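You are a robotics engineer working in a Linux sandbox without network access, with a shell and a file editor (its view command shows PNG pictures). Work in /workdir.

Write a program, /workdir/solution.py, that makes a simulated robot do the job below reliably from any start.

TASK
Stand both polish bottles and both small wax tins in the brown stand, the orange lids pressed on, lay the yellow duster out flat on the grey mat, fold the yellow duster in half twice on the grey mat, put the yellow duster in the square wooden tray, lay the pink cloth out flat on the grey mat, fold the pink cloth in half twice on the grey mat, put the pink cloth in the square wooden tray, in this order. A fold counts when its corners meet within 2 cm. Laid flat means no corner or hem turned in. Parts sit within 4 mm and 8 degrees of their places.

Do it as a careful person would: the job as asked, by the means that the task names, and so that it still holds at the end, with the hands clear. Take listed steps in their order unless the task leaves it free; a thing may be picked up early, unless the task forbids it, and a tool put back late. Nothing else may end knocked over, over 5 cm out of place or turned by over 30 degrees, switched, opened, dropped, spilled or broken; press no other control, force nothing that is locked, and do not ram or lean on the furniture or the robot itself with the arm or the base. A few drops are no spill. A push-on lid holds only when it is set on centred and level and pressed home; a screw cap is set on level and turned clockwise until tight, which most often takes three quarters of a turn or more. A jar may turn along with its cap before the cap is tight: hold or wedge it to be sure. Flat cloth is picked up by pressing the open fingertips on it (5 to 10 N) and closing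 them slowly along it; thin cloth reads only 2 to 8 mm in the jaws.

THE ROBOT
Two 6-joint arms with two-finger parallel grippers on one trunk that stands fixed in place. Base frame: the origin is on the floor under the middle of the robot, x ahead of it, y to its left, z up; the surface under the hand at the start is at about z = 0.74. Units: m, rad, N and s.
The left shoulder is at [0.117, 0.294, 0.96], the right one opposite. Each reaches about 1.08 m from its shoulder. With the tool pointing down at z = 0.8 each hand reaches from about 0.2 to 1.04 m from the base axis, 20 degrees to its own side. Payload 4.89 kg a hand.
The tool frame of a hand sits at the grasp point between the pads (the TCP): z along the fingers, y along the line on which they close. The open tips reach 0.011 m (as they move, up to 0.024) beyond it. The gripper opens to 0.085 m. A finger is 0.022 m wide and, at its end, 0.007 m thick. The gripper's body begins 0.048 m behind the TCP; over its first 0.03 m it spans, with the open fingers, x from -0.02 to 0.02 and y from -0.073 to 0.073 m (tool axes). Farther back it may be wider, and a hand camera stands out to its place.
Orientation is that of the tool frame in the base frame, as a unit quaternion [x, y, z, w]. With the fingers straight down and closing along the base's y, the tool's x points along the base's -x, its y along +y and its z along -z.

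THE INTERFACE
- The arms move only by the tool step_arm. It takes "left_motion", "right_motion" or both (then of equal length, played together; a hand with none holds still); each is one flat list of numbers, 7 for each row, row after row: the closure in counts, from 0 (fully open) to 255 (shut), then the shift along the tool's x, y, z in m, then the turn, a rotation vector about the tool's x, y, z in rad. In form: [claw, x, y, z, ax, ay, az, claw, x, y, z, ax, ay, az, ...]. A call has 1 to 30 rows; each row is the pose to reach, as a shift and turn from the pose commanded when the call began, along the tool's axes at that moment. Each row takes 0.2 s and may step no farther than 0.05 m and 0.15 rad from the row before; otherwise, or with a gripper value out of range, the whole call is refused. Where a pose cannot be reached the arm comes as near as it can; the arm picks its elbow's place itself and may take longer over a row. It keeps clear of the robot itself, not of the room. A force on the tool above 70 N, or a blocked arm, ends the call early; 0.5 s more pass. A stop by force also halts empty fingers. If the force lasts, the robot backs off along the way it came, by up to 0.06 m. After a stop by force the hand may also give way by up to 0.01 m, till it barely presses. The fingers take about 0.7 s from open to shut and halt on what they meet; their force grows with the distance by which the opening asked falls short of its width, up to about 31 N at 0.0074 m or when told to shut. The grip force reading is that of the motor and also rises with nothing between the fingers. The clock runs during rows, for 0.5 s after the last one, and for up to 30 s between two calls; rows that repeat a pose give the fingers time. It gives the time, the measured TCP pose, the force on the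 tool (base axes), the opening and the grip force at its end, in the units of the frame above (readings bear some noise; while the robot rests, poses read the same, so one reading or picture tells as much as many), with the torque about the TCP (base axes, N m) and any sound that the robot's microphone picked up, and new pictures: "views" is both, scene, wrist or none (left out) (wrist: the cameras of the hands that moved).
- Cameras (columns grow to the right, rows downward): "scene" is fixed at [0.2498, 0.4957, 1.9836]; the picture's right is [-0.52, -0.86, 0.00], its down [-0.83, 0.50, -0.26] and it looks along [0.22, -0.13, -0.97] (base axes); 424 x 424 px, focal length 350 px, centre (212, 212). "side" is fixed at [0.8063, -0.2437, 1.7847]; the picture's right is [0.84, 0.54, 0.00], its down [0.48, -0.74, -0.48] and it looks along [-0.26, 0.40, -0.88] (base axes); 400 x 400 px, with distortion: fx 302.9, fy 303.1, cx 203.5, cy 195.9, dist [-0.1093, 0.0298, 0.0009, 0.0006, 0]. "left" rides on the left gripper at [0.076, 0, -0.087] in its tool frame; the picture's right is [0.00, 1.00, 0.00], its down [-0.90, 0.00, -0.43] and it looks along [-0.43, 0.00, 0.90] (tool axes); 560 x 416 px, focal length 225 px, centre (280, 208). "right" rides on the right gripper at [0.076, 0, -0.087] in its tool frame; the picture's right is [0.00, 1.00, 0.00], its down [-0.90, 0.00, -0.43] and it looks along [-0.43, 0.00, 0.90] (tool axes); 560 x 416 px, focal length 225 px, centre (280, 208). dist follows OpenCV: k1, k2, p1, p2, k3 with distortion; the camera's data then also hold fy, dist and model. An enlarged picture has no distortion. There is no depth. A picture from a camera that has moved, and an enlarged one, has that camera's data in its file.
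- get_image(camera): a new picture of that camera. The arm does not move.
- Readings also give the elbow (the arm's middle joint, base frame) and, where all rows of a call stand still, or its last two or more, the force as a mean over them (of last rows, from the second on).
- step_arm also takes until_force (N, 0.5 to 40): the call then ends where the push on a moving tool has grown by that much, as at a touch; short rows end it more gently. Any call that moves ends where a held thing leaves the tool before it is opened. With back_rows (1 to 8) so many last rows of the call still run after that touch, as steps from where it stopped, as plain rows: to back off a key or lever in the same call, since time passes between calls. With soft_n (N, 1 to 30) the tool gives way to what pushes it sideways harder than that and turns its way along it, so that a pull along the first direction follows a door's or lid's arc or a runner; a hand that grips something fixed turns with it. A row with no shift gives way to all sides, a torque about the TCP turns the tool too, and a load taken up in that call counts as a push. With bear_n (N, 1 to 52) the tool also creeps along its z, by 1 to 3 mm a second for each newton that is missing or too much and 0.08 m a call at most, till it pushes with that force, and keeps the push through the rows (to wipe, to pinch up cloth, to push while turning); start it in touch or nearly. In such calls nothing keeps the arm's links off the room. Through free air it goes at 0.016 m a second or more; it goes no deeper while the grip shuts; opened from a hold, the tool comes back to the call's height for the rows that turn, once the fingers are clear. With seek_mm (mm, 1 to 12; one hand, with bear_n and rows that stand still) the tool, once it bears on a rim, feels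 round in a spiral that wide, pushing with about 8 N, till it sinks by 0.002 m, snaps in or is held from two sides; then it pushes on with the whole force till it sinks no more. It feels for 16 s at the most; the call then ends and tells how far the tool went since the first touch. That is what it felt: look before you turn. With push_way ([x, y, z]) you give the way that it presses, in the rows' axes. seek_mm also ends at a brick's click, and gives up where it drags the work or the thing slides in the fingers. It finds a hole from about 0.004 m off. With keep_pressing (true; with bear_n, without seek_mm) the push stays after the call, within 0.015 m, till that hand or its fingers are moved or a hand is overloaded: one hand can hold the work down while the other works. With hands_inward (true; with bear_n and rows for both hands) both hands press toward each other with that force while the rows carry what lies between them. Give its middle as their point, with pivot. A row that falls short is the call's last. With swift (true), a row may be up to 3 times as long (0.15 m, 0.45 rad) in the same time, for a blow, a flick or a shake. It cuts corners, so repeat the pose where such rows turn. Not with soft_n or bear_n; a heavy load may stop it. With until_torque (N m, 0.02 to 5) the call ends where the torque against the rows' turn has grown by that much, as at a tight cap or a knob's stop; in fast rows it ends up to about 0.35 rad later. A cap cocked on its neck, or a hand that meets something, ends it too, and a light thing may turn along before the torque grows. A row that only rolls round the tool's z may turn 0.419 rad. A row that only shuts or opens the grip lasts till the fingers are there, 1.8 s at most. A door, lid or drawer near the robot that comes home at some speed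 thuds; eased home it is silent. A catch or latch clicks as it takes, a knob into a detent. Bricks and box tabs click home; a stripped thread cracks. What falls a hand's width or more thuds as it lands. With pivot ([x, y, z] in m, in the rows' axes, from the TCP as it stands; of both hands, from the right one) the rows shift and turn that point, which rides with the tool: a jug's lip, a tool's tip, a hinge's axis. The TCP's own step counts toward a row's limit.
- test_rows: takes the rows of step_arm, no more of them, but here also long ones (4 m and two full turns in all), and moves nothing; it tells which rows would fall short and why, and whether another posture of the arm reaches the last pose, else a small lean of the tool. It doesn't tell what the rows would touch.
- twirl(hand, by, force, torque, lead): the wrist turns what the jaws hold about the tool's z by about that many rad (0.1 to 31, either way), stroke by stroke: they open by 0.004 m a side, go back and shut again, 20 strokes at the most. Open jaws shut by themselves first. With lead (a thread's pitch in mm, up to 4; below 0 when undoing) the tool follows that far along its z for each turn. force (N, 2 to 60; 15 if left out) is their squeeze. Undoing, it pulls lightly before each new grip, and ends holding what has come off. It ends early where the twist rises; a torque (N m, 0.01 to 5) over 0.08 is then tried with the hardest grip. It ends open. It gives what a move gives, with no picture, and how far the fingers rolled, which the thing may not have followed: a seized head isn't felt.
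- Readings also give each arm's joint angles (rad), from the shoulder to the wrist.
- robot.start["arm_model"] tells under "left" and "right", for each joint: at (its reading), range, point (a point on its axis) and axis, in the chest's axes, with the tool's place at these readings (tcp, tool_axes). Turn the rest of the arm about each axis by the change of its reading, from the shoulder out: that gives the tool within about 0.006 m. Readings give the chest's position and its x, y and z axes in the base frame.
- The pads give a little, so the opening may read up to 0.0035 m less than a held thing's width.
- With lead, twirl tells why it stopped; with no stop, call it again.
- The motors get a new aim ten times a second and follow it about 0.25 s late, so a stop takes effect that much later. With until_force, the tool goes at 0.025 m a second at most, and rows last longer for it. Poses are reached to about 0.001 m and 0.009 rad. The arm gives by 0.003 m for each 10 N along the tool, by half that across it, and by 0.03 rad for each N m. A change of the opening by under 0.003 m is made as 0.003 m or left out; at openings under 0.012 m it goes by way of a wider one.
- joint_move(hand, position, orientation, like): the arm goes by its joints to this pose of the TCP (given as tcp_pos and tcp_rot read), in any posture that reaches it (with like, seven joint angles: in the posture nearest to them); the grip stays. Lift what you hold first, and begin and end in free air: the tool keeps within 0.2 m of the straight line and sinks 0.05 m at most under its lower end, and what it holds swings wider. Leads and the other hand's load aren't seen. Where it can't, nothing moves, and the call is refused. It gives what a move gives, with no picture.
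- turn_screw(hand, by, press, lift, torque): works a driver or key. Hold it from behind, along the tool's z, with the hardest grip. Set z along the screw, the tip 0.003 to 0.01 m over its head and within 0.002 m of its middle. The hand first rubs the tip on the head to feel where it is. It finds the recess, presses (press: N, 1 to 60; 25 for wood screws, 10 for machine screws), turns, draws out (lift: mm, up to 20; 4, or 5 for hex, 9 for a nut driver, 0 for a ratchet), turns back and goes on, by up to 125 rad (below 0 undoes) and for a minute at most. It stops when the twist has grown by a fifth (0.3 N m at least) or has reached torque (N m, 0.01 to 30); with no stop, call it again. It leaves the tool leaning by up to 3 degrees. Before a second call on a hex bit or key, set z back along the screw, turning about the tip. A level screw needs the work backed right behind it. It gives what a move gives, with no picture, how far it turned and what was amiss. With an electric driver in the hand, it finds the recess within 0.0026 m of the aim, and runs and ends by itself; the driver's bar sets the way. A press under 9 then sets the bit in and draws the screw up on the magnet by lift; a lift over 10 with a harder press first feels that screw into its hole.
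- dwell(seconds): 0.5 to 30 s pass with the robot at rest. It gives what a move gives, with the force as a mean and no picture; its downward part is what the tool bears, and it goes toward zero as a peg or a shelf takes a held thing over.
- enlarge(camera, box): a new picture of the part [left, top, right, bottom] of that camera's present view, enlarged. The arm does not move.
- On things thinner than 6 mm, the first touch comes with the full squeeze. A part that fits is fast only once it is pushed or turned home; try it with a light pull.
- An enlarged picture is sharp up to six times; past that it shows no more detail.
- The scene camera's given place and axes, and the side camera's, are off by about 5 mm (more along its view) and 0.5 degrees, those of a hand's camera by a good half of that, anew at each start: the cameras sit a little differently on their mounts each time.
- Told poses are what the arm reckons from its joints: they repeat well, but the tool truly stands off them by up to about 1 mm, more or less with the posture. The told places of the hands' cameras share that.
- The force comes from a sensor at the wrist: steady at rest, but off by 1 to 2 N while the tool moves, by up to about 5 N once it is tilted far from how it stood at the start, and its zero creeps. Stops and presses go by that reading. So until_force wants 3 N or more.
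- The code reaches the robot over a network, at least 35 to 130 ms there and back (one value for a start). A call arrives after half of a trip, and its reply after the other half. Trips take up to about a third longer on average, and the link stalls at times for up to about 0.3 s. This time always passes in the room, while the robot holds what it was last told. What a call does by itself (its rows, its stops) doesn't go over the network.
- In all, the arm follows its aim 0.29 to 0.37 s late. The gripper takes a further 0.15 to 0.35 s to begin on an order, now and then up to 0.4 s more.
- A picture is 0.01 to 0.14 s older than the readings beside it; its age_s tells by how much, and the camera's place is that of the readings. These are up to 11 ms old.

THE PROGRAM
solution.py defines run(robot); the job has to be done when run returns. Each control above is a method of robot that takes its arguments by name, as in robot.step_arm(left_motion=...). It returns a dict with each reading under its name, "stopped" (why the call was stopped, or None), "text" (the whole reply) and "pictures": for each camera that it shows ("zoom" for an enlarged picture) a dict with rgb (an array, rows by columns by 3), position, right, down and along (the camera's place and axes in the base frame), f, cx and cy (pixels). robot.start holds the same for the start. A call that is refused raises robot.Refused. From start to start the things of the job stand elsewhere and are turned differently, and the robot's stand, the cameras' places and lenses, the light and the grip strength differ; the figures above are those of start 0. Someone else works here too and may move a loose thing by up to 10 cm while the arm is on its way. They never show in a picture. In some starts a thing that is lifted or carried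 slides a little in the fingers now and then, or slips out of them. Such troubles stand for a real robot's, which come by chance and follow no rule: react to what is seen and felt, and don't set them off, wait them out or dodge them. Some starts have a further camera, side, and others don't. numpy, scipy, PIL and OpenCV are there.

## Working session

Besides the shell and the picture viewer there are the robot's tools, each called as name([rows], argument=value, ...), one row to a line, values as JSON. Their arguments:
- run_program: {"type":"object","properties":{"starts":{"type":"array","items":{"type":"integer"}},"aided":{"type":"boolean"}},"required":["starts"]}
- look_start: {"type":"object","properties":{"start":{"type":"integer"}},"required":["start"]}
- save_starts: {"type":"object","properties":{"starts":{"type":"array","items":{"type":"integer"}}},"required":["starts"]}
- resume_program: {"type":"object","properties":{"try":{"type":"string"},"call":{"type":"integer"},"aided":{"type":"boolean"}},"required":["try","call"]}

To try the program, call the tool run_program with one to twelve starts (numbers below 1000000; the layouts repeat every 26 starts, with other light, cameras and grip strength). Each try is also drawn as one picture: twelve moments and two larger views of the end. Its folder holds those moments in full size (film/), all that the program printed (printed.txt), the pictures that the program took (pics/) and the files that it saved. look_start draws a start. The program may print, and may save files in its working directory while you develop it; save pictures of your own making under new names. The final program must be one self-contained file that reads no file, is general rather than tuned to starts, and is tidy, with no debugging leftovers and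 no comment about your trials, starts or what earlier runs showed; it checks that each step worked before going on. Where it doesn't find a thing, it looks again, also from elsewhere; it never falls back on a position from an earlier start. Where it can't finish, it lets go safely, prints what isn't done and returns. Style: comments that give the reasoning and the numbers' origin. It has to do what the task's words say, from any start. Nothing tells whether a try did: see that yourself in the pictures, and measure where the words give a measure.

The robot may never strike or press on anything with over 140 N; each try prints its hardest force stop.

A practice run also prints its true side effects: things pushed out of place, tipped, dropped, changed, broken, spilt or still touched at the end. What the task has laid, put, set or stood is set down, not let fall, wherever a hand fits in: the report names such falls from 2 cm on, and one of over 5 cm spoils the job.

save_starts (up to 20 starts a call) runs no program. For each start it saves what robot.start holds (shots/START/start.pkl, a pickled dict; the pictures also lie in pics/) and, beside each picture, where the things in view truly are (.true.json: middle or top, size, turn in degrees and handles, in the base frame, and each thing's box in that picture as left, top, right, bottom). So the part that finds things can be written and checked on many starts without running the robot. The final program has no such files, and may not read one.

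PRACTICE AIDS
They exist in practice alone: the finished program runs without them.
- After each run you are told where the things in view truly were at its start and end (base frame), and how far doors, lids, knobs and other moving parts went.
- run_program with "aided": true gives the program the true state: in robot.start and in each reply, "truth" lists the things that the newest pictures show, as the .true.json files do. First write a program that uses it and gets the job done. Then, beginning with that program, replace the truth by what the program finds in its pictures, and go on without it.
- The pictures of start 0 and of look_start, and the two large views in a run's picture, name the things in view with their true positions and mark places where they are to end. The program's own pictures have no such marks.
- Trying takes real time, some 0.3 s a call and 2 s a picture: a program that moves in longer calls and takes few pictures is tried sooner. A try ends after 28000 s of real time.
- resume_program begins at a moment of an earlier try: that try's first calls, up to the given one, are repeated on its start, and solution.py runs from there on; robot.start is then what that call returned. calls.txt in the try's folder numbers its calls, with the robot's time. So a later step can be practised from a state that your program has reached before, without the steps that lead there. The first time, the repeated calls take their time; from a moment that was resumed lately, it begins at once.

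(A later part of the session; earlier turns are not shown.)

```bash
cd /workdir; ls; wc -l src/*; cat build.sh; nproc
```

```text
__pycache__
build.sh
exp
log.txt
old
pics
runs
shots
solution.py
src
start0
tmp
    70 src/00_head.py
   156 src/10_arms.py
   181 src/20_camera.py
   251 src/30_rig.py
   335 src/40_parts.py
   192 src/50_scan.py
   276 src/55_hands.py
   426 src/60_cloth.py
  1887 total
#!/bin/bash
# ./build.sh exp/x.py : dev build with that main;  ./build.sh dev : real main with logs;  ./build.sh final
cd /workdir
case "$1" in
 final) cat src/*.py | grep -v '# dev$' | python3 -c "
import sys,re
s=sys.stdin.read(); s=re.sub(r'\n{4,}','\n\n\n',s); print(s.rstrip())" > solution.py ;;
 dev) cat src/*.py > solution.py ;;
 *) cat src/*.py "$@" > solution.py ;;
esac
python3 -m py_compile solution.py && cp solution.py tmp/sol.py
2
```

```bash
cd /workdir; cat src/00_head.py src/10_arms.py src/20_camera.py
```

```text
"""Polish stand and cloth folding for a two-armed robot.

The job: stand two bottles and two tins in the stand and press the lids on; then, for each of two
cloths, lay it flat on the mat, fold it twice and put it in the tray.

Everything is measured with the hand cameras, which are first calibrated on the mat's grain. Each
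step is a loop of look, act and look again, so a slip or a moved thing only costs another round.
Lengths are in m, angles in rad, forces in N, all in the base frame unless said otherwise.
"""
import itertools
import pickle  # dev
import re
import time  # dev
from contextlib import suppress
from dataclasses import dataclass
from functools import cached_property

import cv2
import numpy as np
from scipy.optimize import least_squares
from scipy.spatial.transform import Rotation

np.set_printoptions(precision=4, suppress=True, linewidth=200)  # dev
_LOG = open('log.txt', 'w')  # dev
_T0 = time.time()  # dev
def note(*a): _LOG.write(' '.join(str(x) for x in a) + '\n'); _LOG.flush()  # dev

LEFT, RIGHT = 'left', 'right'
HANDS = (LEFT, RIGHT)
SIDE = {LEFT: 1, RIGHT: -1}

# The bench, which stands square to the robot. Its place is found anew at each start.
TABLE_Z = 0.740
MAT_Z = TABLE_Z + 0.002
MAT_HALF = np.array([0.275, 0.25])
BENCH = np.array([[-0.305, -0.585], [0.325, 0.585]])    # its corners, from the middle of the mat
WALLS = BENCH[1] + 0.01             # the back wall and the left wall

JAW = 0.085                         # full opening


class Trouble(Exception):
    """A move or a step did not go as planned; the caller looks again and decides."""


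def unit(v):
    return np.asarray(v, float) / (np.linalg.norm(v) + 1e-12)


def way(angle):
    """The level unit vector at this angle from the x axis."""
    return np.array([np.cos(angle), np.sin(angle)])


def bearing(v):
    return np.arctan2(v[1], v[0])


def across(v):
    """v turned a quarter turn to the left."""
    return np.array([-v[1], v[0]])


def wrap(angle, period=2 * np.pi):
    return (angle + period / 2) % period - period / 2


def dist(a, b):
    return float(np.linalg.norm(np.asarray(a) - np.asarray(b)))


# ---------------------------------------------------------------------------------------------
# Arm geometry
#
# A pose is six numbers: x, y, z, yaw, lean_x, lean_y. The tool points down, is turned by yaw and
# then leaned so that the fingers point along the lean vector by its length in rad. At yaw 0 the
# jaws close along y and the camera is on the robot's side. Straight blends of such poses never
# wind the wrist past its stop, as blends of quaternions might.
# ---------------------------------------------------------------------------------------------
DOWN = np.diag([-1.0, 1.0, -1.0])
# Link lengths, read off robot.start["arm_model"].
SHOULDER = {hand: np.array([0.06, 0.42 * SIDE[hand], 0.96]) for hand in HANDS}
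UPPER_ARM, FOREARM, INSET, WRIST, TOOL = 0.425, 0.392, 0.134, 0.0997, 0.2422
SPAN = (0.23, 0.803)    # shoulder to wrist: clear of the shoulder, and 2 % short of a straight arm
ROLL_LIMIT = 2.95       # the last joint stops at 3.05
# Balls (x, y, z, radius; tool axes) that cover fingers, knuckles, body, camera, cable box, wrist.
TOOL_BALLS = np.array([[0, 0, -0.01, 0.022], [0, 0.025, -0.055, 0.03], [0, -0.025, -0.055, 0.03],
                       [0, 0, -0.10, 0.043], [0.085, 0, -0.11, 0.035], [-0.05, 0, -0.11, 0.033],
                       [0, 0, -0.15, 0.045], [0, 0, -0.20, 0.045], [0, 0, -0.242, 0.05],
                       [0, 0, -0.275, 0.045]])


def pose(xy, z, yaw=0.0, lean=(0.0, 0.0)):
    return np.array([xy[0], xy[1], z, yaw, lean[0], lean[1]], float)


def raised(q, by):
    return q + np.array([0, 0, by, 0, 0, 0])


def at_height(q, z):
    return raised(q, z - q[2])


def frames(poses):
    """The tool's axes (as columns) for each pose."""
    q = np.atleast_2d(poses)
    zero = np.zeros(len(q))
    lean = Rotation.from_rotvec(np.column_stack([q[:, 5], -q[:, 4], zero]))
    return (lean * Rotation.from_rotvec(np.column_stack([zero, zero, q[:, 3]]))).as_matrix() @ DOWN


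def heading(hand, xy):
    """Bearing of the arm's plane when its wrist is over xy; the wrist sits INSET off that plane."""
    d = np.asarray(xy)[..., :2] - SHOULDER[hand][:2]
    inset = np.arcsin(np.minimum(1, INSET / np.linalg.norm(d, axis=-1)))
    return np.arctan2(d[..., 1], d[..., 0]) + SIDE[hand] * inset


class Posture:
    """Elbow-up inverse kinematics for a list of poses, with the arm as a chain of balls."""
    RADII = np.r_[TOOL_BALLS[:, 3], [0.047] * 11, [0.068] * 3, [0.062] * 5]

    def __init__(self, hand, poses):
        self.shoulder = SHOULDER[hand]
        self.q = q = np.atleast_2d(poses)
        self.axes = axes = frames(q)
        self.wrist = q[:, :3] - TOOL * axes[:, :, 2]
        psi = heading(hand, self.wrist)
        self.ahead = np.column_stack([np.cos(psi), np.sin(psi), 0 * psi])
        normal = np.column_stack([-np.sin(psi), np.cos(psi), 0 * psi])
        self.outward = SIDE[hand] * normal
        link = np.cross(axes[:, :, 2], normal)
        self.link = link / np.linalg.norm(link, axis=1, keepdims=True)
        self.reach = self.wrist - WRIST * self.link + INSET * self.outward - self.shoulder
        self.span = np.linalg.norm(self.reach, axis=1)
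        self.rough_roll = psi - q[:, 3]

    @cached_property
    def roll(self):
        x, z = self.axes[:, :, 0], self.axes[:, :, 2]
        roll = np.arctan2(np.sum(np.cross(x, self.link) * z, axis=1), -np.sum(self.link * x, axis=1))
        return self.rough_roll + wrap(roll - self.rough_roll)

    @cached_property
    def centres(self):
        """Of the balls: tool, two wrist links, forearm, elbow and upper arm."""
        bend = (UPPER_ARM ** 2 + self.span ** 2 - FOREARM ** 2) / (2 * UPPER_ARM * self.span)
        rise = np.arctan2(self.reach[:, 2], np.sum(self.reach * self.ahead, axis=1)) + np.arccos(np.clip(bend, -1, 1))
        upper = UPPER_ARM * (np.cos(rise)[:, None] * self.ahead + np.sin(rise)[:, None] * [0, 0, 1])
        elbow = self.shoulder + upper
        balls = [self.q[:, :3] + self.axes @ ball[:3] for ball in TOOL_BALLS]
        balls += [self.wrist - t * self.link for t in (0.05, 0.1, 0.125)]
        balls += [self.wrist - WRIST * self.link + t * self.outward for t in (0.06, 0.12, 0.16)]
        balls += [elbow + t * (self.reach - upper) for t in (0.17, 0.33, 0.5, 0.67, 0.83)]
        balls += [elbow - t * self.outward for t in (0.0, 0.08, 0.15)]
        balls += [elbow - INSET * self.outward - t * upper for t in (0.2, 0.4, 0.6, 0.8, 1.0)]
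        return np.stack(balls, axis=1)

    def in_reach(self):
        return (self.span > SPAN[0]) & (self.span < SPAN[1]) & (np.abs(self.roll) < ROLL_LIMIT)

    def room(self, corner, boxes=()):
        """Clearance to the two walls that meet at corner, to boxes and, fingers aside, to the bench."""
        gaps = [(corner - self.centres[:, :, :2]).min(axis=2) - self.RADII,
                self.centres[:, 3:, 2] - self.RADII[3:] - TABLE_Z]
        for low, high in boxes:
            outside = np.maximum(np.maximum(low - self.centres, self.centres - high), 0)
            gaps.append(np.linalg.norm(outside, axis=2) - self.RADII)
        return np.hstack(gaps).min(axis=1)

    def gap_to(self, other):
        """Clearance to the other arm, pose by pose (either may hold a single pose)."""
        d = np.linalg.norm(self.centres[:, :, None] - other.centres[:, None], axis=-1)
        return (d - self.RADII[:, None] - self.RADII).min(axis=(1, 2))


def tip_reach(gap):
    """How far the fingertips reach beyond the TCP: they swing on links of 0.057."""
    return np.sqrt(0.057 ** 2 - (gap / 2 - 0.006) ** 2) - 0.0327


def backed(poses, by):
    """The poses drawn back along the fingers: from where the tips are to be to where the TCP is."""
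    q = np.array(poses, float)
    q[..., :3] -= by * frames(q)[:, :, 2].reshape(q[..., :3].shape)
    return q


def within_reach(hand, poses, back=0.0):
    """The poses, each leaned along the arm by the least angle that brings it into reach.

    With back, they give a point that far beyond the TCP, and the TCP's poses are returned.
    """
    q = np.array(np.atleast_2d(poses), float)
    ahead = way(heading(hand, q)).T
    for _ in range(45):
        span = Posture(hand, backed(q, back)).span
        step = 0.02 * ((span > SPAN[1] - 0.003).astype(float) - (span < SPAN[0] + 0.003))
        if not step.any():
            break
        q[:, 4:6] += step[:, None] * ahead
    return backed(q if np.ndim(poses) == 2 else q[0], back)


def blend(paths, step=0.045):
    """Fills in waypoints, for all hands alike, till each step is short enough for one row."""
    paths = {hand: np.array(path, float) for hand, path in paths.items()}
    dense = {hand: [] for hand in paths}
    for i in range(1, len(next(iter(paths.values())))):
        count = 1
        for path in paths.values():
            d = path[i] - path[i - 1]
            turn = abs(d[3]) + np.hypot(d[4], d[5])
            count = max(count, int(np.ceil(max(np.linalg.norm(d[:3]) / step, turn / 0.14))))
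        for hand, path in paths.items():
            dense[hand] += list(np.linspace(path[i - 1], path[i], count + 1)[1:])
    return {hand: np.array(rows) for hand, rows in dense.items()}


def thin_out(path, step):
    """Waypoints along the same path, evenly spaced; a radian of turn counts as 0.15 m."""
    path = np.array(path)
    run = np.r_[0, np.cumsum(np.linalg.norm(np.diff(path[:, :4], axis=0) * [1, 1, 1, 0.15], axis=1))]
    marks = np.linspace(0, run[-1], int(run[-1] / step) + 2)
    return np.column_stack([np.interp(marks, run, column) for column in path.T])


# ---------------------------------------------------------------------------------------------
# Pictures
# ---------------------------------------------------------------------------------------------
CAMERA_AT = np.array([0.076, 0, -0.087])                                # in the tool's axes
CAMERA_AXES = np.array([[0, 1, 0], [-0.903, 0, -0.43], [-0.43, 0, 0.903]])  # right, down, along
CLEAR_SIGHT = np.array([-0.14, 0, 0.99])    # meets the bench midway in the view above the fingers


class View:
    """A picture with its camera. mount corrects a hand camera: turn and shift in its own axes."""

    def __init__(self, picture, mount=None):
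        self.picture = picture
        self.rgb = picture['rgb']
        self.on_hand = mount is not None
        self.axes = np.array([picture['right'], picture['down'], picture['along']], float)
        self.place = np.array(picture['position'], float)
        if self.on_hand:
            self.place = self.place + mount[3:] @ self.axes
            self.axes = Rotation.from_rotvec(mount[:3]).as_matrix() @ self.axes
        # The told centre counts from the picture's edge, array indices from a pixel's middle.
        self.lens = np.array([[picture['f'], 0, picture['cx'] - 0.5],
                              [0, picture.get('fy', picture['f']), picture['cy'] - 0.5], [0, 0, 1]])

    def pixel(self, points):
        h = (np.asarray(points) - self.place) @ (self.lens @ self.axes).T
        return h[..., :2] / h[..., 2:]

    def ray(self, pixels):
        pixels = np.asarray(pixels, float)
        h = np.concatenate([pixels, np.ones(pixels.shape[:-1] + (1,))], axis=-1)
        return h @ np.linalg.inv(self.lens @ self.axes).T

    def ground(self, pixels, z):
        """Where the pixels' rays meet the level z (x and y only)."""
        d = self.ray(pixels)
        return self.place[:2] + d[..., :2] * (z - self.place[2]) / d[..., 2:]

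    def free(self):
        """1 where the hand's own open fingers cannot be in the picture."""
        v, u = np.indices(self.rgb.shape[:2])
        x = np.abs(u - self.lens[0, 2]) / self.lens[0, 0]
        y = (v - self.lens[1, 2]) / self.lens[1, 1]
        free = (y < 0.13) | ((x < 0.26) & (y < 0.62)) | ((x > 0.64) & (y < 0.40))
        return (free | (not self.on_hand)).astype(np.float32)

    def chroma(self, grey=(100, 100, 100)):
        """log(R/G), log(B/G) and log(G), each against the given grey: free of cast and exposure."""
        log = np.log((cv2.GaussianBlur(self.rgb.astype(np.float32), (0, 0), 0.7) + 2)
                     / (np.asarray(grey, np.float32) + 2))
        return log[..., 0] - log[..., 1], log[..., 2] - log[..., 1], log[..., 1]

    def grain(self, coarse=3.0):
        """Fine texture at even contrast, with shadows and shading taken out."""
        g = cv2.GaussianBlur(np.log(self.rgb.astype(np.float32).sum(axis=2) + 10), (0, 0), 0.7)
        g -= cv2.GaussianBlur(g, (0, 0), coarse)
        return g / np.sqrt(cv2.GaussianBlur(g * g, (0, 0), coarse) + 1e-5)


class Grid:
    """A map of part of the bench: columns run along x, rows along y."""

    def __init__(self, centre, half, cell):
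        self.cell = cell
        self.origin = np.asarray(centre)[:2] - half
        self.size = tuple(int(n) for n in np.ceil(2 * np.broadcast_to(half, 2) / cell))

    def xy(self, cells):
        return self.origin + self.cell * np.asarray(cells, float)

    def cells(self, xy):
        return (np.asarray(xy) - self.origin) / self.cell

    def points(self):
        return self.xy(np.dstack(np.meshgrid(np.arange(self.size[0]), np.arange(self.size[1]))))

    def draw(self, view, image, z):
        """The view's image as it would lie on the level z, or on a map of heights."""
        if np.ndim(z):
            pixels = view.pixel(np.dstack([self.points(), z])).astype(np.float32)
            return cv2.remap(image, pixels, None, cv2.INTER_LINEAR)
        plane = np.column_stack([[self.cell, 0, 0], [0, self.cell, 0], [*self.origin, z] - view.place])
        return cv2.warpPerspective(image, view.lens @ view.axes @ plane, self.size,
                                   flags=cv2.INTER_LINEAR | cv2.WARP_INVERSE_MAP)

    def read(self, image, xy):
        cells = np.clip(np.round(self.cells(xy)).astype(int), 0, np.array(self.size) - 1)
        return image[cells[..., 1], cells[..., 0]]


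def peak_shift(before, top, after):
    """Where a parabola through three samples peaks, in steps from the middle one."""
    return np.clip(0.5 * (before - after) / np.minimum(before - 2 * top + after, -1e-9), -1, 1)


def find_box(grid, patch, half, band):
    """The middle and the long axis (within 30 degrees of y) of the rectangle that has the patch
    in a band inside its edge and none in a band outside; None if even the best fits poorly."""
    n = int((np.hypot(*half) + 1.5 * band) / grid.cell)
    cells = grid.cell * np.dstack(np.meshgrid(*[np.arange(-n, n + 1)] * 2))
    best = (0, None, None)
    for angle in np.pi / 2 + np.radians(np.arange(-30, 31, 1.5)):
        out = (np.abs(cells @ np.array([way(angle), across(way(angle))]).T) - half).max(axis=2)
        inside, ring = (out < 0) & (out > -band), (out > 0) & (out < band)
        _, score, _, cell = cv2.minMaxLoc(cv2.filter2D(patch, -1, inside / inside.sum() - ring / ring.sum()))
        best = max(best, (score, grid.xy(cell), way(angle)), key=lambda b: b[0])
    note('box', best)  # dev
    return best[1:] if best[0] > 0.4 else None


def find_mat(views):
    """The mat's middle: where a band inside its rim is grey and a band outside is bench green."""
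    grid = Grid((0.7, 0.15), np.array([0.7, 0.9]), 0.004)
    inner, band = np.round(MAT_HALF / grid.cell).astype(int), 6
    weight, green = 0, 0
    for view in views:
        red, blue, _ = view.chroma()
        index = np.where(np.abs(red - blue) < 0.3, -(red + blue) / 2, 0)
        seen = grid.draw(view, view.free(), MAT_Z)
        green += seen * grid.draw(view, np.clip(index, 0, 0.15).astype(np.float32), MAT_Z)
        weight += seen
    green = green / np.maximum(weight, 1)

    def box(grow):
        return cv2.boxFilter(green, -1, tuple(int(n) for n in 2 * (inner + grow) + 1), normalize=False,
                             borderType=cv2.BORDER_CONSTANT)

    score = (box(band) - 2 * box(0) + box(-band)) / (4 * band * inner.sum())
    _, best, _, cell = cv2.minMaxLoc(score)
    note('mat', grid.xy(cell), best)  # dev
    # A clean rim scores 0.12; a single green edge elsewhere scores a quarter of that.
    return grid.xy(cell) if best > 0.045 else None


def fit_mount(pictures, mat):
    """The camera's true seat on the hand, from patches of the mat's grain seen in several views.

    Returns the mount and what is left of the mismatch, or None if too few patches were matched.
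    """
    grid = Grid(mat, MAT_HALF - 0.012, 0.0012)
    views = [View(p, np.zeros(6)) for p in pictures]
    maps = [grid.draw(v, v.grain(6.0), MAT_Z) for v in views]
    half, search = 18, 14
    kernel = np.ones((2 * (half + search) + 1,) * 2, np.uint8)
    seen = []
    for view in views:
        red, blue, _ = view.chroma(np.median(grid.draw(view, view.rgb, MAT_Z)[
            grid.draw(view, view.free(), MAT_Z) > 0.5], axis=0))
        bare = view.free() * (np.hypot(red, blue) < 0.15)
        seen.append(cv2.erode(grid.draw(view, bare, MAT_Z), kernel, borderValue=0) > 0.3)
    matches = []
    for a, b in itertools.combinations(range(len(views)), 2):
        here, there = [], []
        for row, col in np.argwhere((seen[a] & seen[b])[::24, ::24]) * 24:
            far = half + search
            fit = cv2.matchTemplate(maps[b][row - far:row + far + 1, col - far:col + far + 1],
                                    maps[a][row - half:row + half + 1, col - half:col + half + 1],
                                    cv2.TM_CCOEFF_NORMED)
            _, best, _, (u, v) = cv2.minMaxLoc(fit)
            if best > 0.35 and 0 < u < 2 * search and 0 < v < 2 * search:
                here.append((col, row, 0))
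                there.append((col + u - search + peak_shift(*fit[v, u - 1:u + 2]),
                              row + v - search + peak_shift(*fit[v - 1:v + 2, u]), 0))
        if here:
            ends = [np.array(cells) * grid.cell + [*grid.origin, MAT_Z] for cells in (here, there)]
            matches.append((a, views[a].pixel(ends[0]), b, views[b].pixel(ends[1])))
    if sum(len(m[1]) for m in matches) < 60:
        return None
    spread = np.array([0.005] * 3 + [0.003, 0.003, 0.005])    # the told doubt in the mount

    def mismatch(x):
        seats = [View(p, x * spread) for p in pictures]
        return np.concatenate([(seats[a].ground(here, MAT_Z) - seats[b].ground(there, MAT_Z)).ravel()
                               for a, here, b, there in matches])

    x = least_squares(lambda x: np.r_[mismatch(x) / 0.0005, x], np.zeros(6), loss='soft_l1').x
    note('mount', x * spread * 1000, sum(len(m[1]) for m in matches), np.median(np.abs(mismatch(0 * x))), np.median(np.abs(mismatch(x))))  # dev
    return x * spread, float(np.median(np.abs(mismatch(x))))
```

```bash
cd /workdir; cat src/30_rig.py
```

```text
# ---------------------------------------------------------------------------------------------
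# The robot: moves, looks and what it has learnt about its cameras and the bench
# ---------------------------------------------------------------------------------------------
TRAVEL_Z = 0.93     # the fingertips clear the bottles in the stand (0.84) by 6 cm


class Rig:
    def __init__(self, robot):
        self.robot = robot
        self.state = robot.start
        self.opening = {hand: JAW for hand in HANDS}
        self.mount = {hand: np.zeros(6) for hand in HANDS}
        self.grey = {}      # the mat's colour as each hand's camera sees it
        self.pressed = False
        self.snaps = 0
        self.mat = None
        self.corner = np.array([np.inf, np.inf])    # where the two walls meet
        self.boxes = {}     # things to keep clear of, each as its lowest and its highest corner

    # ----- readings

    def axes(self, hand):
        return Rotation.from_quat(self.state[hand + '_tcp_rot']).as_matrix()

    def pose(self, hand):
        axes, place = self.axes(hand), np.array(self.state[hand + '_tcp_pos'])
        lean = unit(axes[:2, 2]) * np.arccos(np.clip(-axes[2, 2], -1, 1))
        level = Rotation.from_rotvec([-lean[1], lean[0], 0]).apply(axes[:, 0])
        # The last joint's reading settles which whole turn the yaw is in.
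        rough = heading(hand, place) + SIDE[hand] * self.state[hand + '_joint angles'][6]
        return pose(place, place[2], rough + wrap(bearing(-level) - rough), lean)

    def gap(self, hand):
        return self.state[hand + '_finger_gap']

    def force(self, hand):
        return np.array(self.state.get(hand + '_mean force', self.state[hand + '_wrist_force']))

    def on_bench(self, xy):
        return bool(np.all((BENCH[0] < xy - self.mat) & (xy - self.mat < BENCH[1])))

    # ----- moving

    def clearance(self, paths, resting=None):
        """The least room to walls, bench and other arm along dense paths; below 0 if out of reach.
        A hand with no path stays where it is, or at its resting pose if one is given."""
        poses = {**(resting or {hand: self.pose(hand) for hand in HANDS}), **paths}
        arms = {hand: Posture(hand, poses[hand]) for hand in HANDS}
        if not all(arms[hand].in_reach().all() for hand in paths):
            return -1.0
        return min([arms[LEFT].gap_to(arms[RIGHT]).min()]
                   + [arms[hand].room(self.corner, self.boxes.values()).min() for hand in paths])

    def move(self, paths, gap=None, step=0.045, hold=0, despite_loss=False, **options):
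        """Takes each hand through its waypoints and returns why it stopped, if asked to stop.

        A waypoint is a pose, or a pose with the opening as a seventh number. gap is an opening to
        go to on the way to the first waypoint, hold a number of rows to stand still at the end.
        With despite_loss the move goes on to its end even if a held thing leaves the fingers.
        """
        full = {}
        for hand, path in paths.items():
            full[hand] = [np.r_[self.pose(hand), self.opening[hand]]]
            for q in np.atleast_2d(path) if np.ndim(path[0]) == 0 else path:
                opening = q[6] if len(q) > 6 else full[hand][-1][6] if gap is None else gap
                full[hand].append(np.r_[q[:6], opening])
            full[hand] += full[hand][-1:] * hold
        rows = blend(full, step)
        while len(next(iter(rows.values()))):
            ends = {hand: rows[hand][:30][-1] for hand in rows}
            shift = max(dist(self.pose(hand)[:3], ends[hand][:3]) for hand in rows)
            motions = {hand + '_motion': self._rows(hand, rows[hand][:30]) for hand in rows}
            try:
                self.state = self.robot.step_arm(**motions, **options)
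            except self.robot.Refused as refusal:
                raise Trouble(str(refusal)) from refusal
            ex = [l for l in self.state['text'].split('\n') if not l.startswith(('time', 'left_', 'right_', 'chest', 'left joints', 'right joints', 'pictures')) and 'changed by as much' not in l]  # dev
            if ex: note('  !!', self.state['time'], ex)  # dev
            self.opening.update({hand: ends[hand][6] for hand in rows})
            self.snaps += any('snap' in line for line in self.state['text'].split('\n') if 'heard' in line)
            stopped = self.state['stopped']
            if stopped and 'as much as was asked' in stopped:
                return stopped
            lost = stopped and despite_loss and re.search(r'row (\d+).*left the tool', stopped)
            if stopped and not lost:
                raise Trouble(stopped)
            # A press leaves the hand's aim up to 2 cm under its place, so the next lift ends low.
            limit = 0.03 if self.pressed else 0.012
            self.pressed = 'bear_n' in options or (self.pressed and shift < 0.01)
            if not (self.pressed or lost) and any(dist(self.pose(hand)[:3], ends[hand][:3]) > limit for hand in rows):
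                raise Trouble('a hand fell short of its pose')
            done = int(lost[1]) - 1 if lost else 30
            rows = blend({hand: [np.r_[self.pose(hand), self.opening[hand]], *rows[hand][done:]] for hand in rows}, 0.049)
        return None

    def _rows(self, hand, poses):
        """Poses as step_arm rows: shifts and turns from the present pose, in the tool's axes."""
        axes = self.axes(hand)
        shift = (poses[:, :3] - self.state[hand + '_tcp_pos']) @ axes
        turn = Rotation.from_matrix(axes.T @ frames(poses)).as_rotvec()
        closure = np.clip(255 * (1 - poses[:, 6] / JAW), 0, 255)
        return np.column_stack([closure, shift, turn]).ravel().tolist()

    def set_gap(self, hands, gap, **options):
        return self.move({hand: self.pose(hand) for hand in hands}, gap, **options)

    def withdraw(self, hands, by):
        """Takes empty hands straight up. Leaving a pressed thing can be told as its loss, which is no matter."""
        self.move({hand: within_reach(hand, [raised(self.pose(hand), z) for z in (by / 2, by)]) for hand in hands},
                  despite_loss=True)

    def keep_clear_of(self, name, middle, along, half, top):
        """Notes a box on the bench, with 15 mm to spare for the open fingers."""
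        extent = np.abs(along) * half[0] + np.abs(across(along)) * half[1] + 0.015
        self.boxes[name] = (np.r_[middle - extent, 0], np.r_[middle + extent, top + 0.015])

    @staticmethod
    def route(starts, goals, floor):
        """Dense paths to the goals that rise to floor first and come down from it last."""
        paths = {}
        for hand, goal in goals.items():
            here = starts[hand]
            far = dist(here[:2], goal[:2]) > 0.02 or abs(here[3] - goal[3]) > 0.2
            low = floor if far else 0
            paths[hand] = [here, at_height(here, max(here[2], low)), at_height(goal, max(goal[2], low)), goal]
        dense = blend(paths)
        moving = np.any([np.abs(np.diff(np.vstack([paths[hand][0], dense[hand]]), axis=0)).max(axis=1) > 1e-6
                         for hand in goals], axis=0)
        moving[-1] = True
        return {hand: within_reach(hand, dense[hand][moving]) for hand in goals}

    def travel(self, goals, gap=None, floor=TRAVEL_Z, hold=0):
        """Free moves to the goals: together if there is room, else in turn, higher up or by way of the parks."""
        def orders(aims):
            singly = [{hand: aims[hand]} for hand in aims]
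            return [[aims], singly, singly[::-1]][:2 * len(aims) - 1]

        best = (-0.015, None)       # the balls stand out from the true arm by more than that
        detours = [[]] + orders({hand: self.park(hand) for hand in HANDS})
        for detour, height, order in itertools.product(detours, (floor, 1.02), orders(goals)):
            here, legs, room = {hand: self.pose(hand) for hand in HANDS}, [], np.inf
            for aims in detour + order:
                legs.append(self.route(here, aims, height))
                room = min(room, self.clearance(legs[-1], here))
                here.update({hand: path[-1] for hand, path in legs[-1].items()})
            best = max(best, (room, legs), key=lambda option: option[0])
            if room > 0.005:
                break
        if best[1] is None:
            raise Trouble('there is no clear way for the hands')
        if best[0] < 0.005 or len(best[1]) > 1: note('  travel', round(best[0], 3), len(best[1]))  # dev
        for paths in best[1]:
            self.move(paths, gap, 0.049, hold)

    def park(self, hand):
        """A pose high up at the hand's own side of the mat, out of the other's way."""
        xy = np.array([0.5, 0.42 * SIDE[hand]]) if self.mat is None else np.array(
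            [min(self.mat[0] - 0.05, 0.62), self.mat[1] + (0.36 if hand == LEFT else -0.45)])
        return within_reach(hand, pose(xy, 1.05, heading(hand, xy)))

    # ----- looking

    def look(self, hand, box=None):
        """A picture from a hand's camera, enlarged to the pixel box if one is given."""
        if box is None:
            reply = self.robot.get_image(camera=hand)
        else:
            reply = self.robot.enlarge(camera=hand, box=[int(round(n)) for n in box])
        self.truth = reply.get('truth')  # dev
        return View(reply['pictures'][hand if box is None else 'zoom'], self.mount[hand])

    def look_at(self, hand, centre, half, z=MAT_Z):
        """An enlarged picture of the square round centre, from where the hand stands."""
        axes = self.axes(hand)
        camera = axes @ CAMERA_AXES.T
        local = np.array([[centre[0] + dx, centre[1] + dy, z] for dx in (-half, half) for dy in (-half, half)])
        local = (local - self.state[hand + '_tcp_pos'] - axes @ CAMERA_AT) @ camera
        if hand not in self.robot.start.setdefault('pictures', {}): self.robot.start['pictures'][hand] = self.look(hand).picture  # dev
        told = self.robot.start['pictures'][hand]
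        pixels = told['f'] * local[:, :2] / np.maximum(local[:, 2:], 0.02) + [told['cx'], told['cy']]
        size = np.array(told['rgb'].shape[1::-1])
        low = np.clip(pixels.min(axis=0), 0, size - 60)
        return self.look(hand, [*low, *np.clip(pixels.max(axis=0), low + 60, size)])

    def vantage(self, hand, centre, height, yaw=0.0, offset=(0, 0)):
        """The pose that puts the camera this high over centre, which it sees above the fingers.
        Near a wall the hand keeps off and looks on from the side."""
        q = pose(centre, MAT_Z + height - 0.087, yaw)
        for _ in range(4):
            axes = frames(q)[0]
            sight = axes @ CLEAR_SIGHT
            camera = np.r_[centre + np.asarray(offset), MAT_Z] + sight * height / sight[2]
            goal = np.r_[camera - axes @ CAMERA_AT, q[3:]]
            reached = within_reach(hand, goal)
            q = np.r_[goal[:4], (goal[4:] + reached[4:]) / 2]
        for _ in range(4):
            arm = Posture(hand, reached)
            room = (self.corner - arm.centres[0, :, :2] - arm.RADII[:, None]).min(axis=0)
            reached[:2] -= np.clip(0.02 - room, 0, 0.1)
        return within_reach(hand, reached)

    # ----- getting to know the place

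    def survey(self):
        """Finds the mat, calibrates both hand cameras on it and takes its grey as their white."""
        start = self.robot.start['pictures']
        views = [View(start[name], self.mount.get(name)) for name in ('scene', *HANDS) if name in start]
        self.mat = find_mat(views)
        for hand in HANDS:
            if self.mat is None:
                self.travel({hand: raised(self.pose(hand), 0.12)}, JAW, hold=1)
                views.append(self.look(hand))
                self.mat = find_mat(views)
        if self.mat is None:
            raise Trouble('the mat was not found')
        self.corner = self.mat + WALLS
        for hand in HANDS:
            self.travel({h: self.park(h) for h in HANDS if h != hand})
            views = self.calibrate(hand)
            if hand == LEFT:
                self.travel({LEFT: self.vantage(LEFT, self.mat - [0.05, 0], 0.5)}, hold=1)
                closer = find_mat([self.look(LEFT)] + views)
                if closer is not None and dist(closer, self.mat) < 0.04:
                    self.mat, self.corner = closer, closer + WALLS

    def calibrate(self, hand):
        # The part of the mat nearest to the arm, but not so near that the arm is cramped.
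        spot = np.clip(SHOULDER[hand][:2] + [0.5, 0], self.mat - MAT_HALF + 0.13, self.mat + MAT_HALF - 0.13)
        psi = heading(hand, spot)
        # Turns reveal the camera's offset, shifts its roll and height, two heights its tilt.
        stations = [(0.30, -1.2, (0, 0)), (0.20, -0.5, (0, 0.03)), (0.20, 0.5, (0, -0.03)),
                    (0.30, 1.2, (0, 0)), (0.32, 0, (-0.05, 0.07)), (0.32, 0, (-0.05, -0.07))]
        pictures = []
        for _ in range(2):
            for height, turn, offset in stations:
                goal = self.vantage(hand, spot, height, psi + turn, offset)
                if self.clearance({hand: goal}) > 0.01:
                    self.travel({hand: goal}, JAW, floor=0.85, hold=2)
                    pictures.append(self.look(hand).picture)
            fit = fit_mount(pictures, self.mat)
            if fit is not None and fit[1] < 0.0006:
                self.mount[hand] = fit[0]
                break
            spot = spot + 0.05 * unit(self.mat - spot)
        pickle.dump((pictures, self.mat), open('cal_%s.pkl' % hand, 'wb'))  # dev
        views = [View(p, self.mount[hand]) for p in pictures]
        patch = Grid(spot, 0.06, 0.004)
        self.grey[hand] = np.median([patch.draw(v, v.rgb, MAT_Z) for v in views], axis=(0, 1, 2))
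        return views
```

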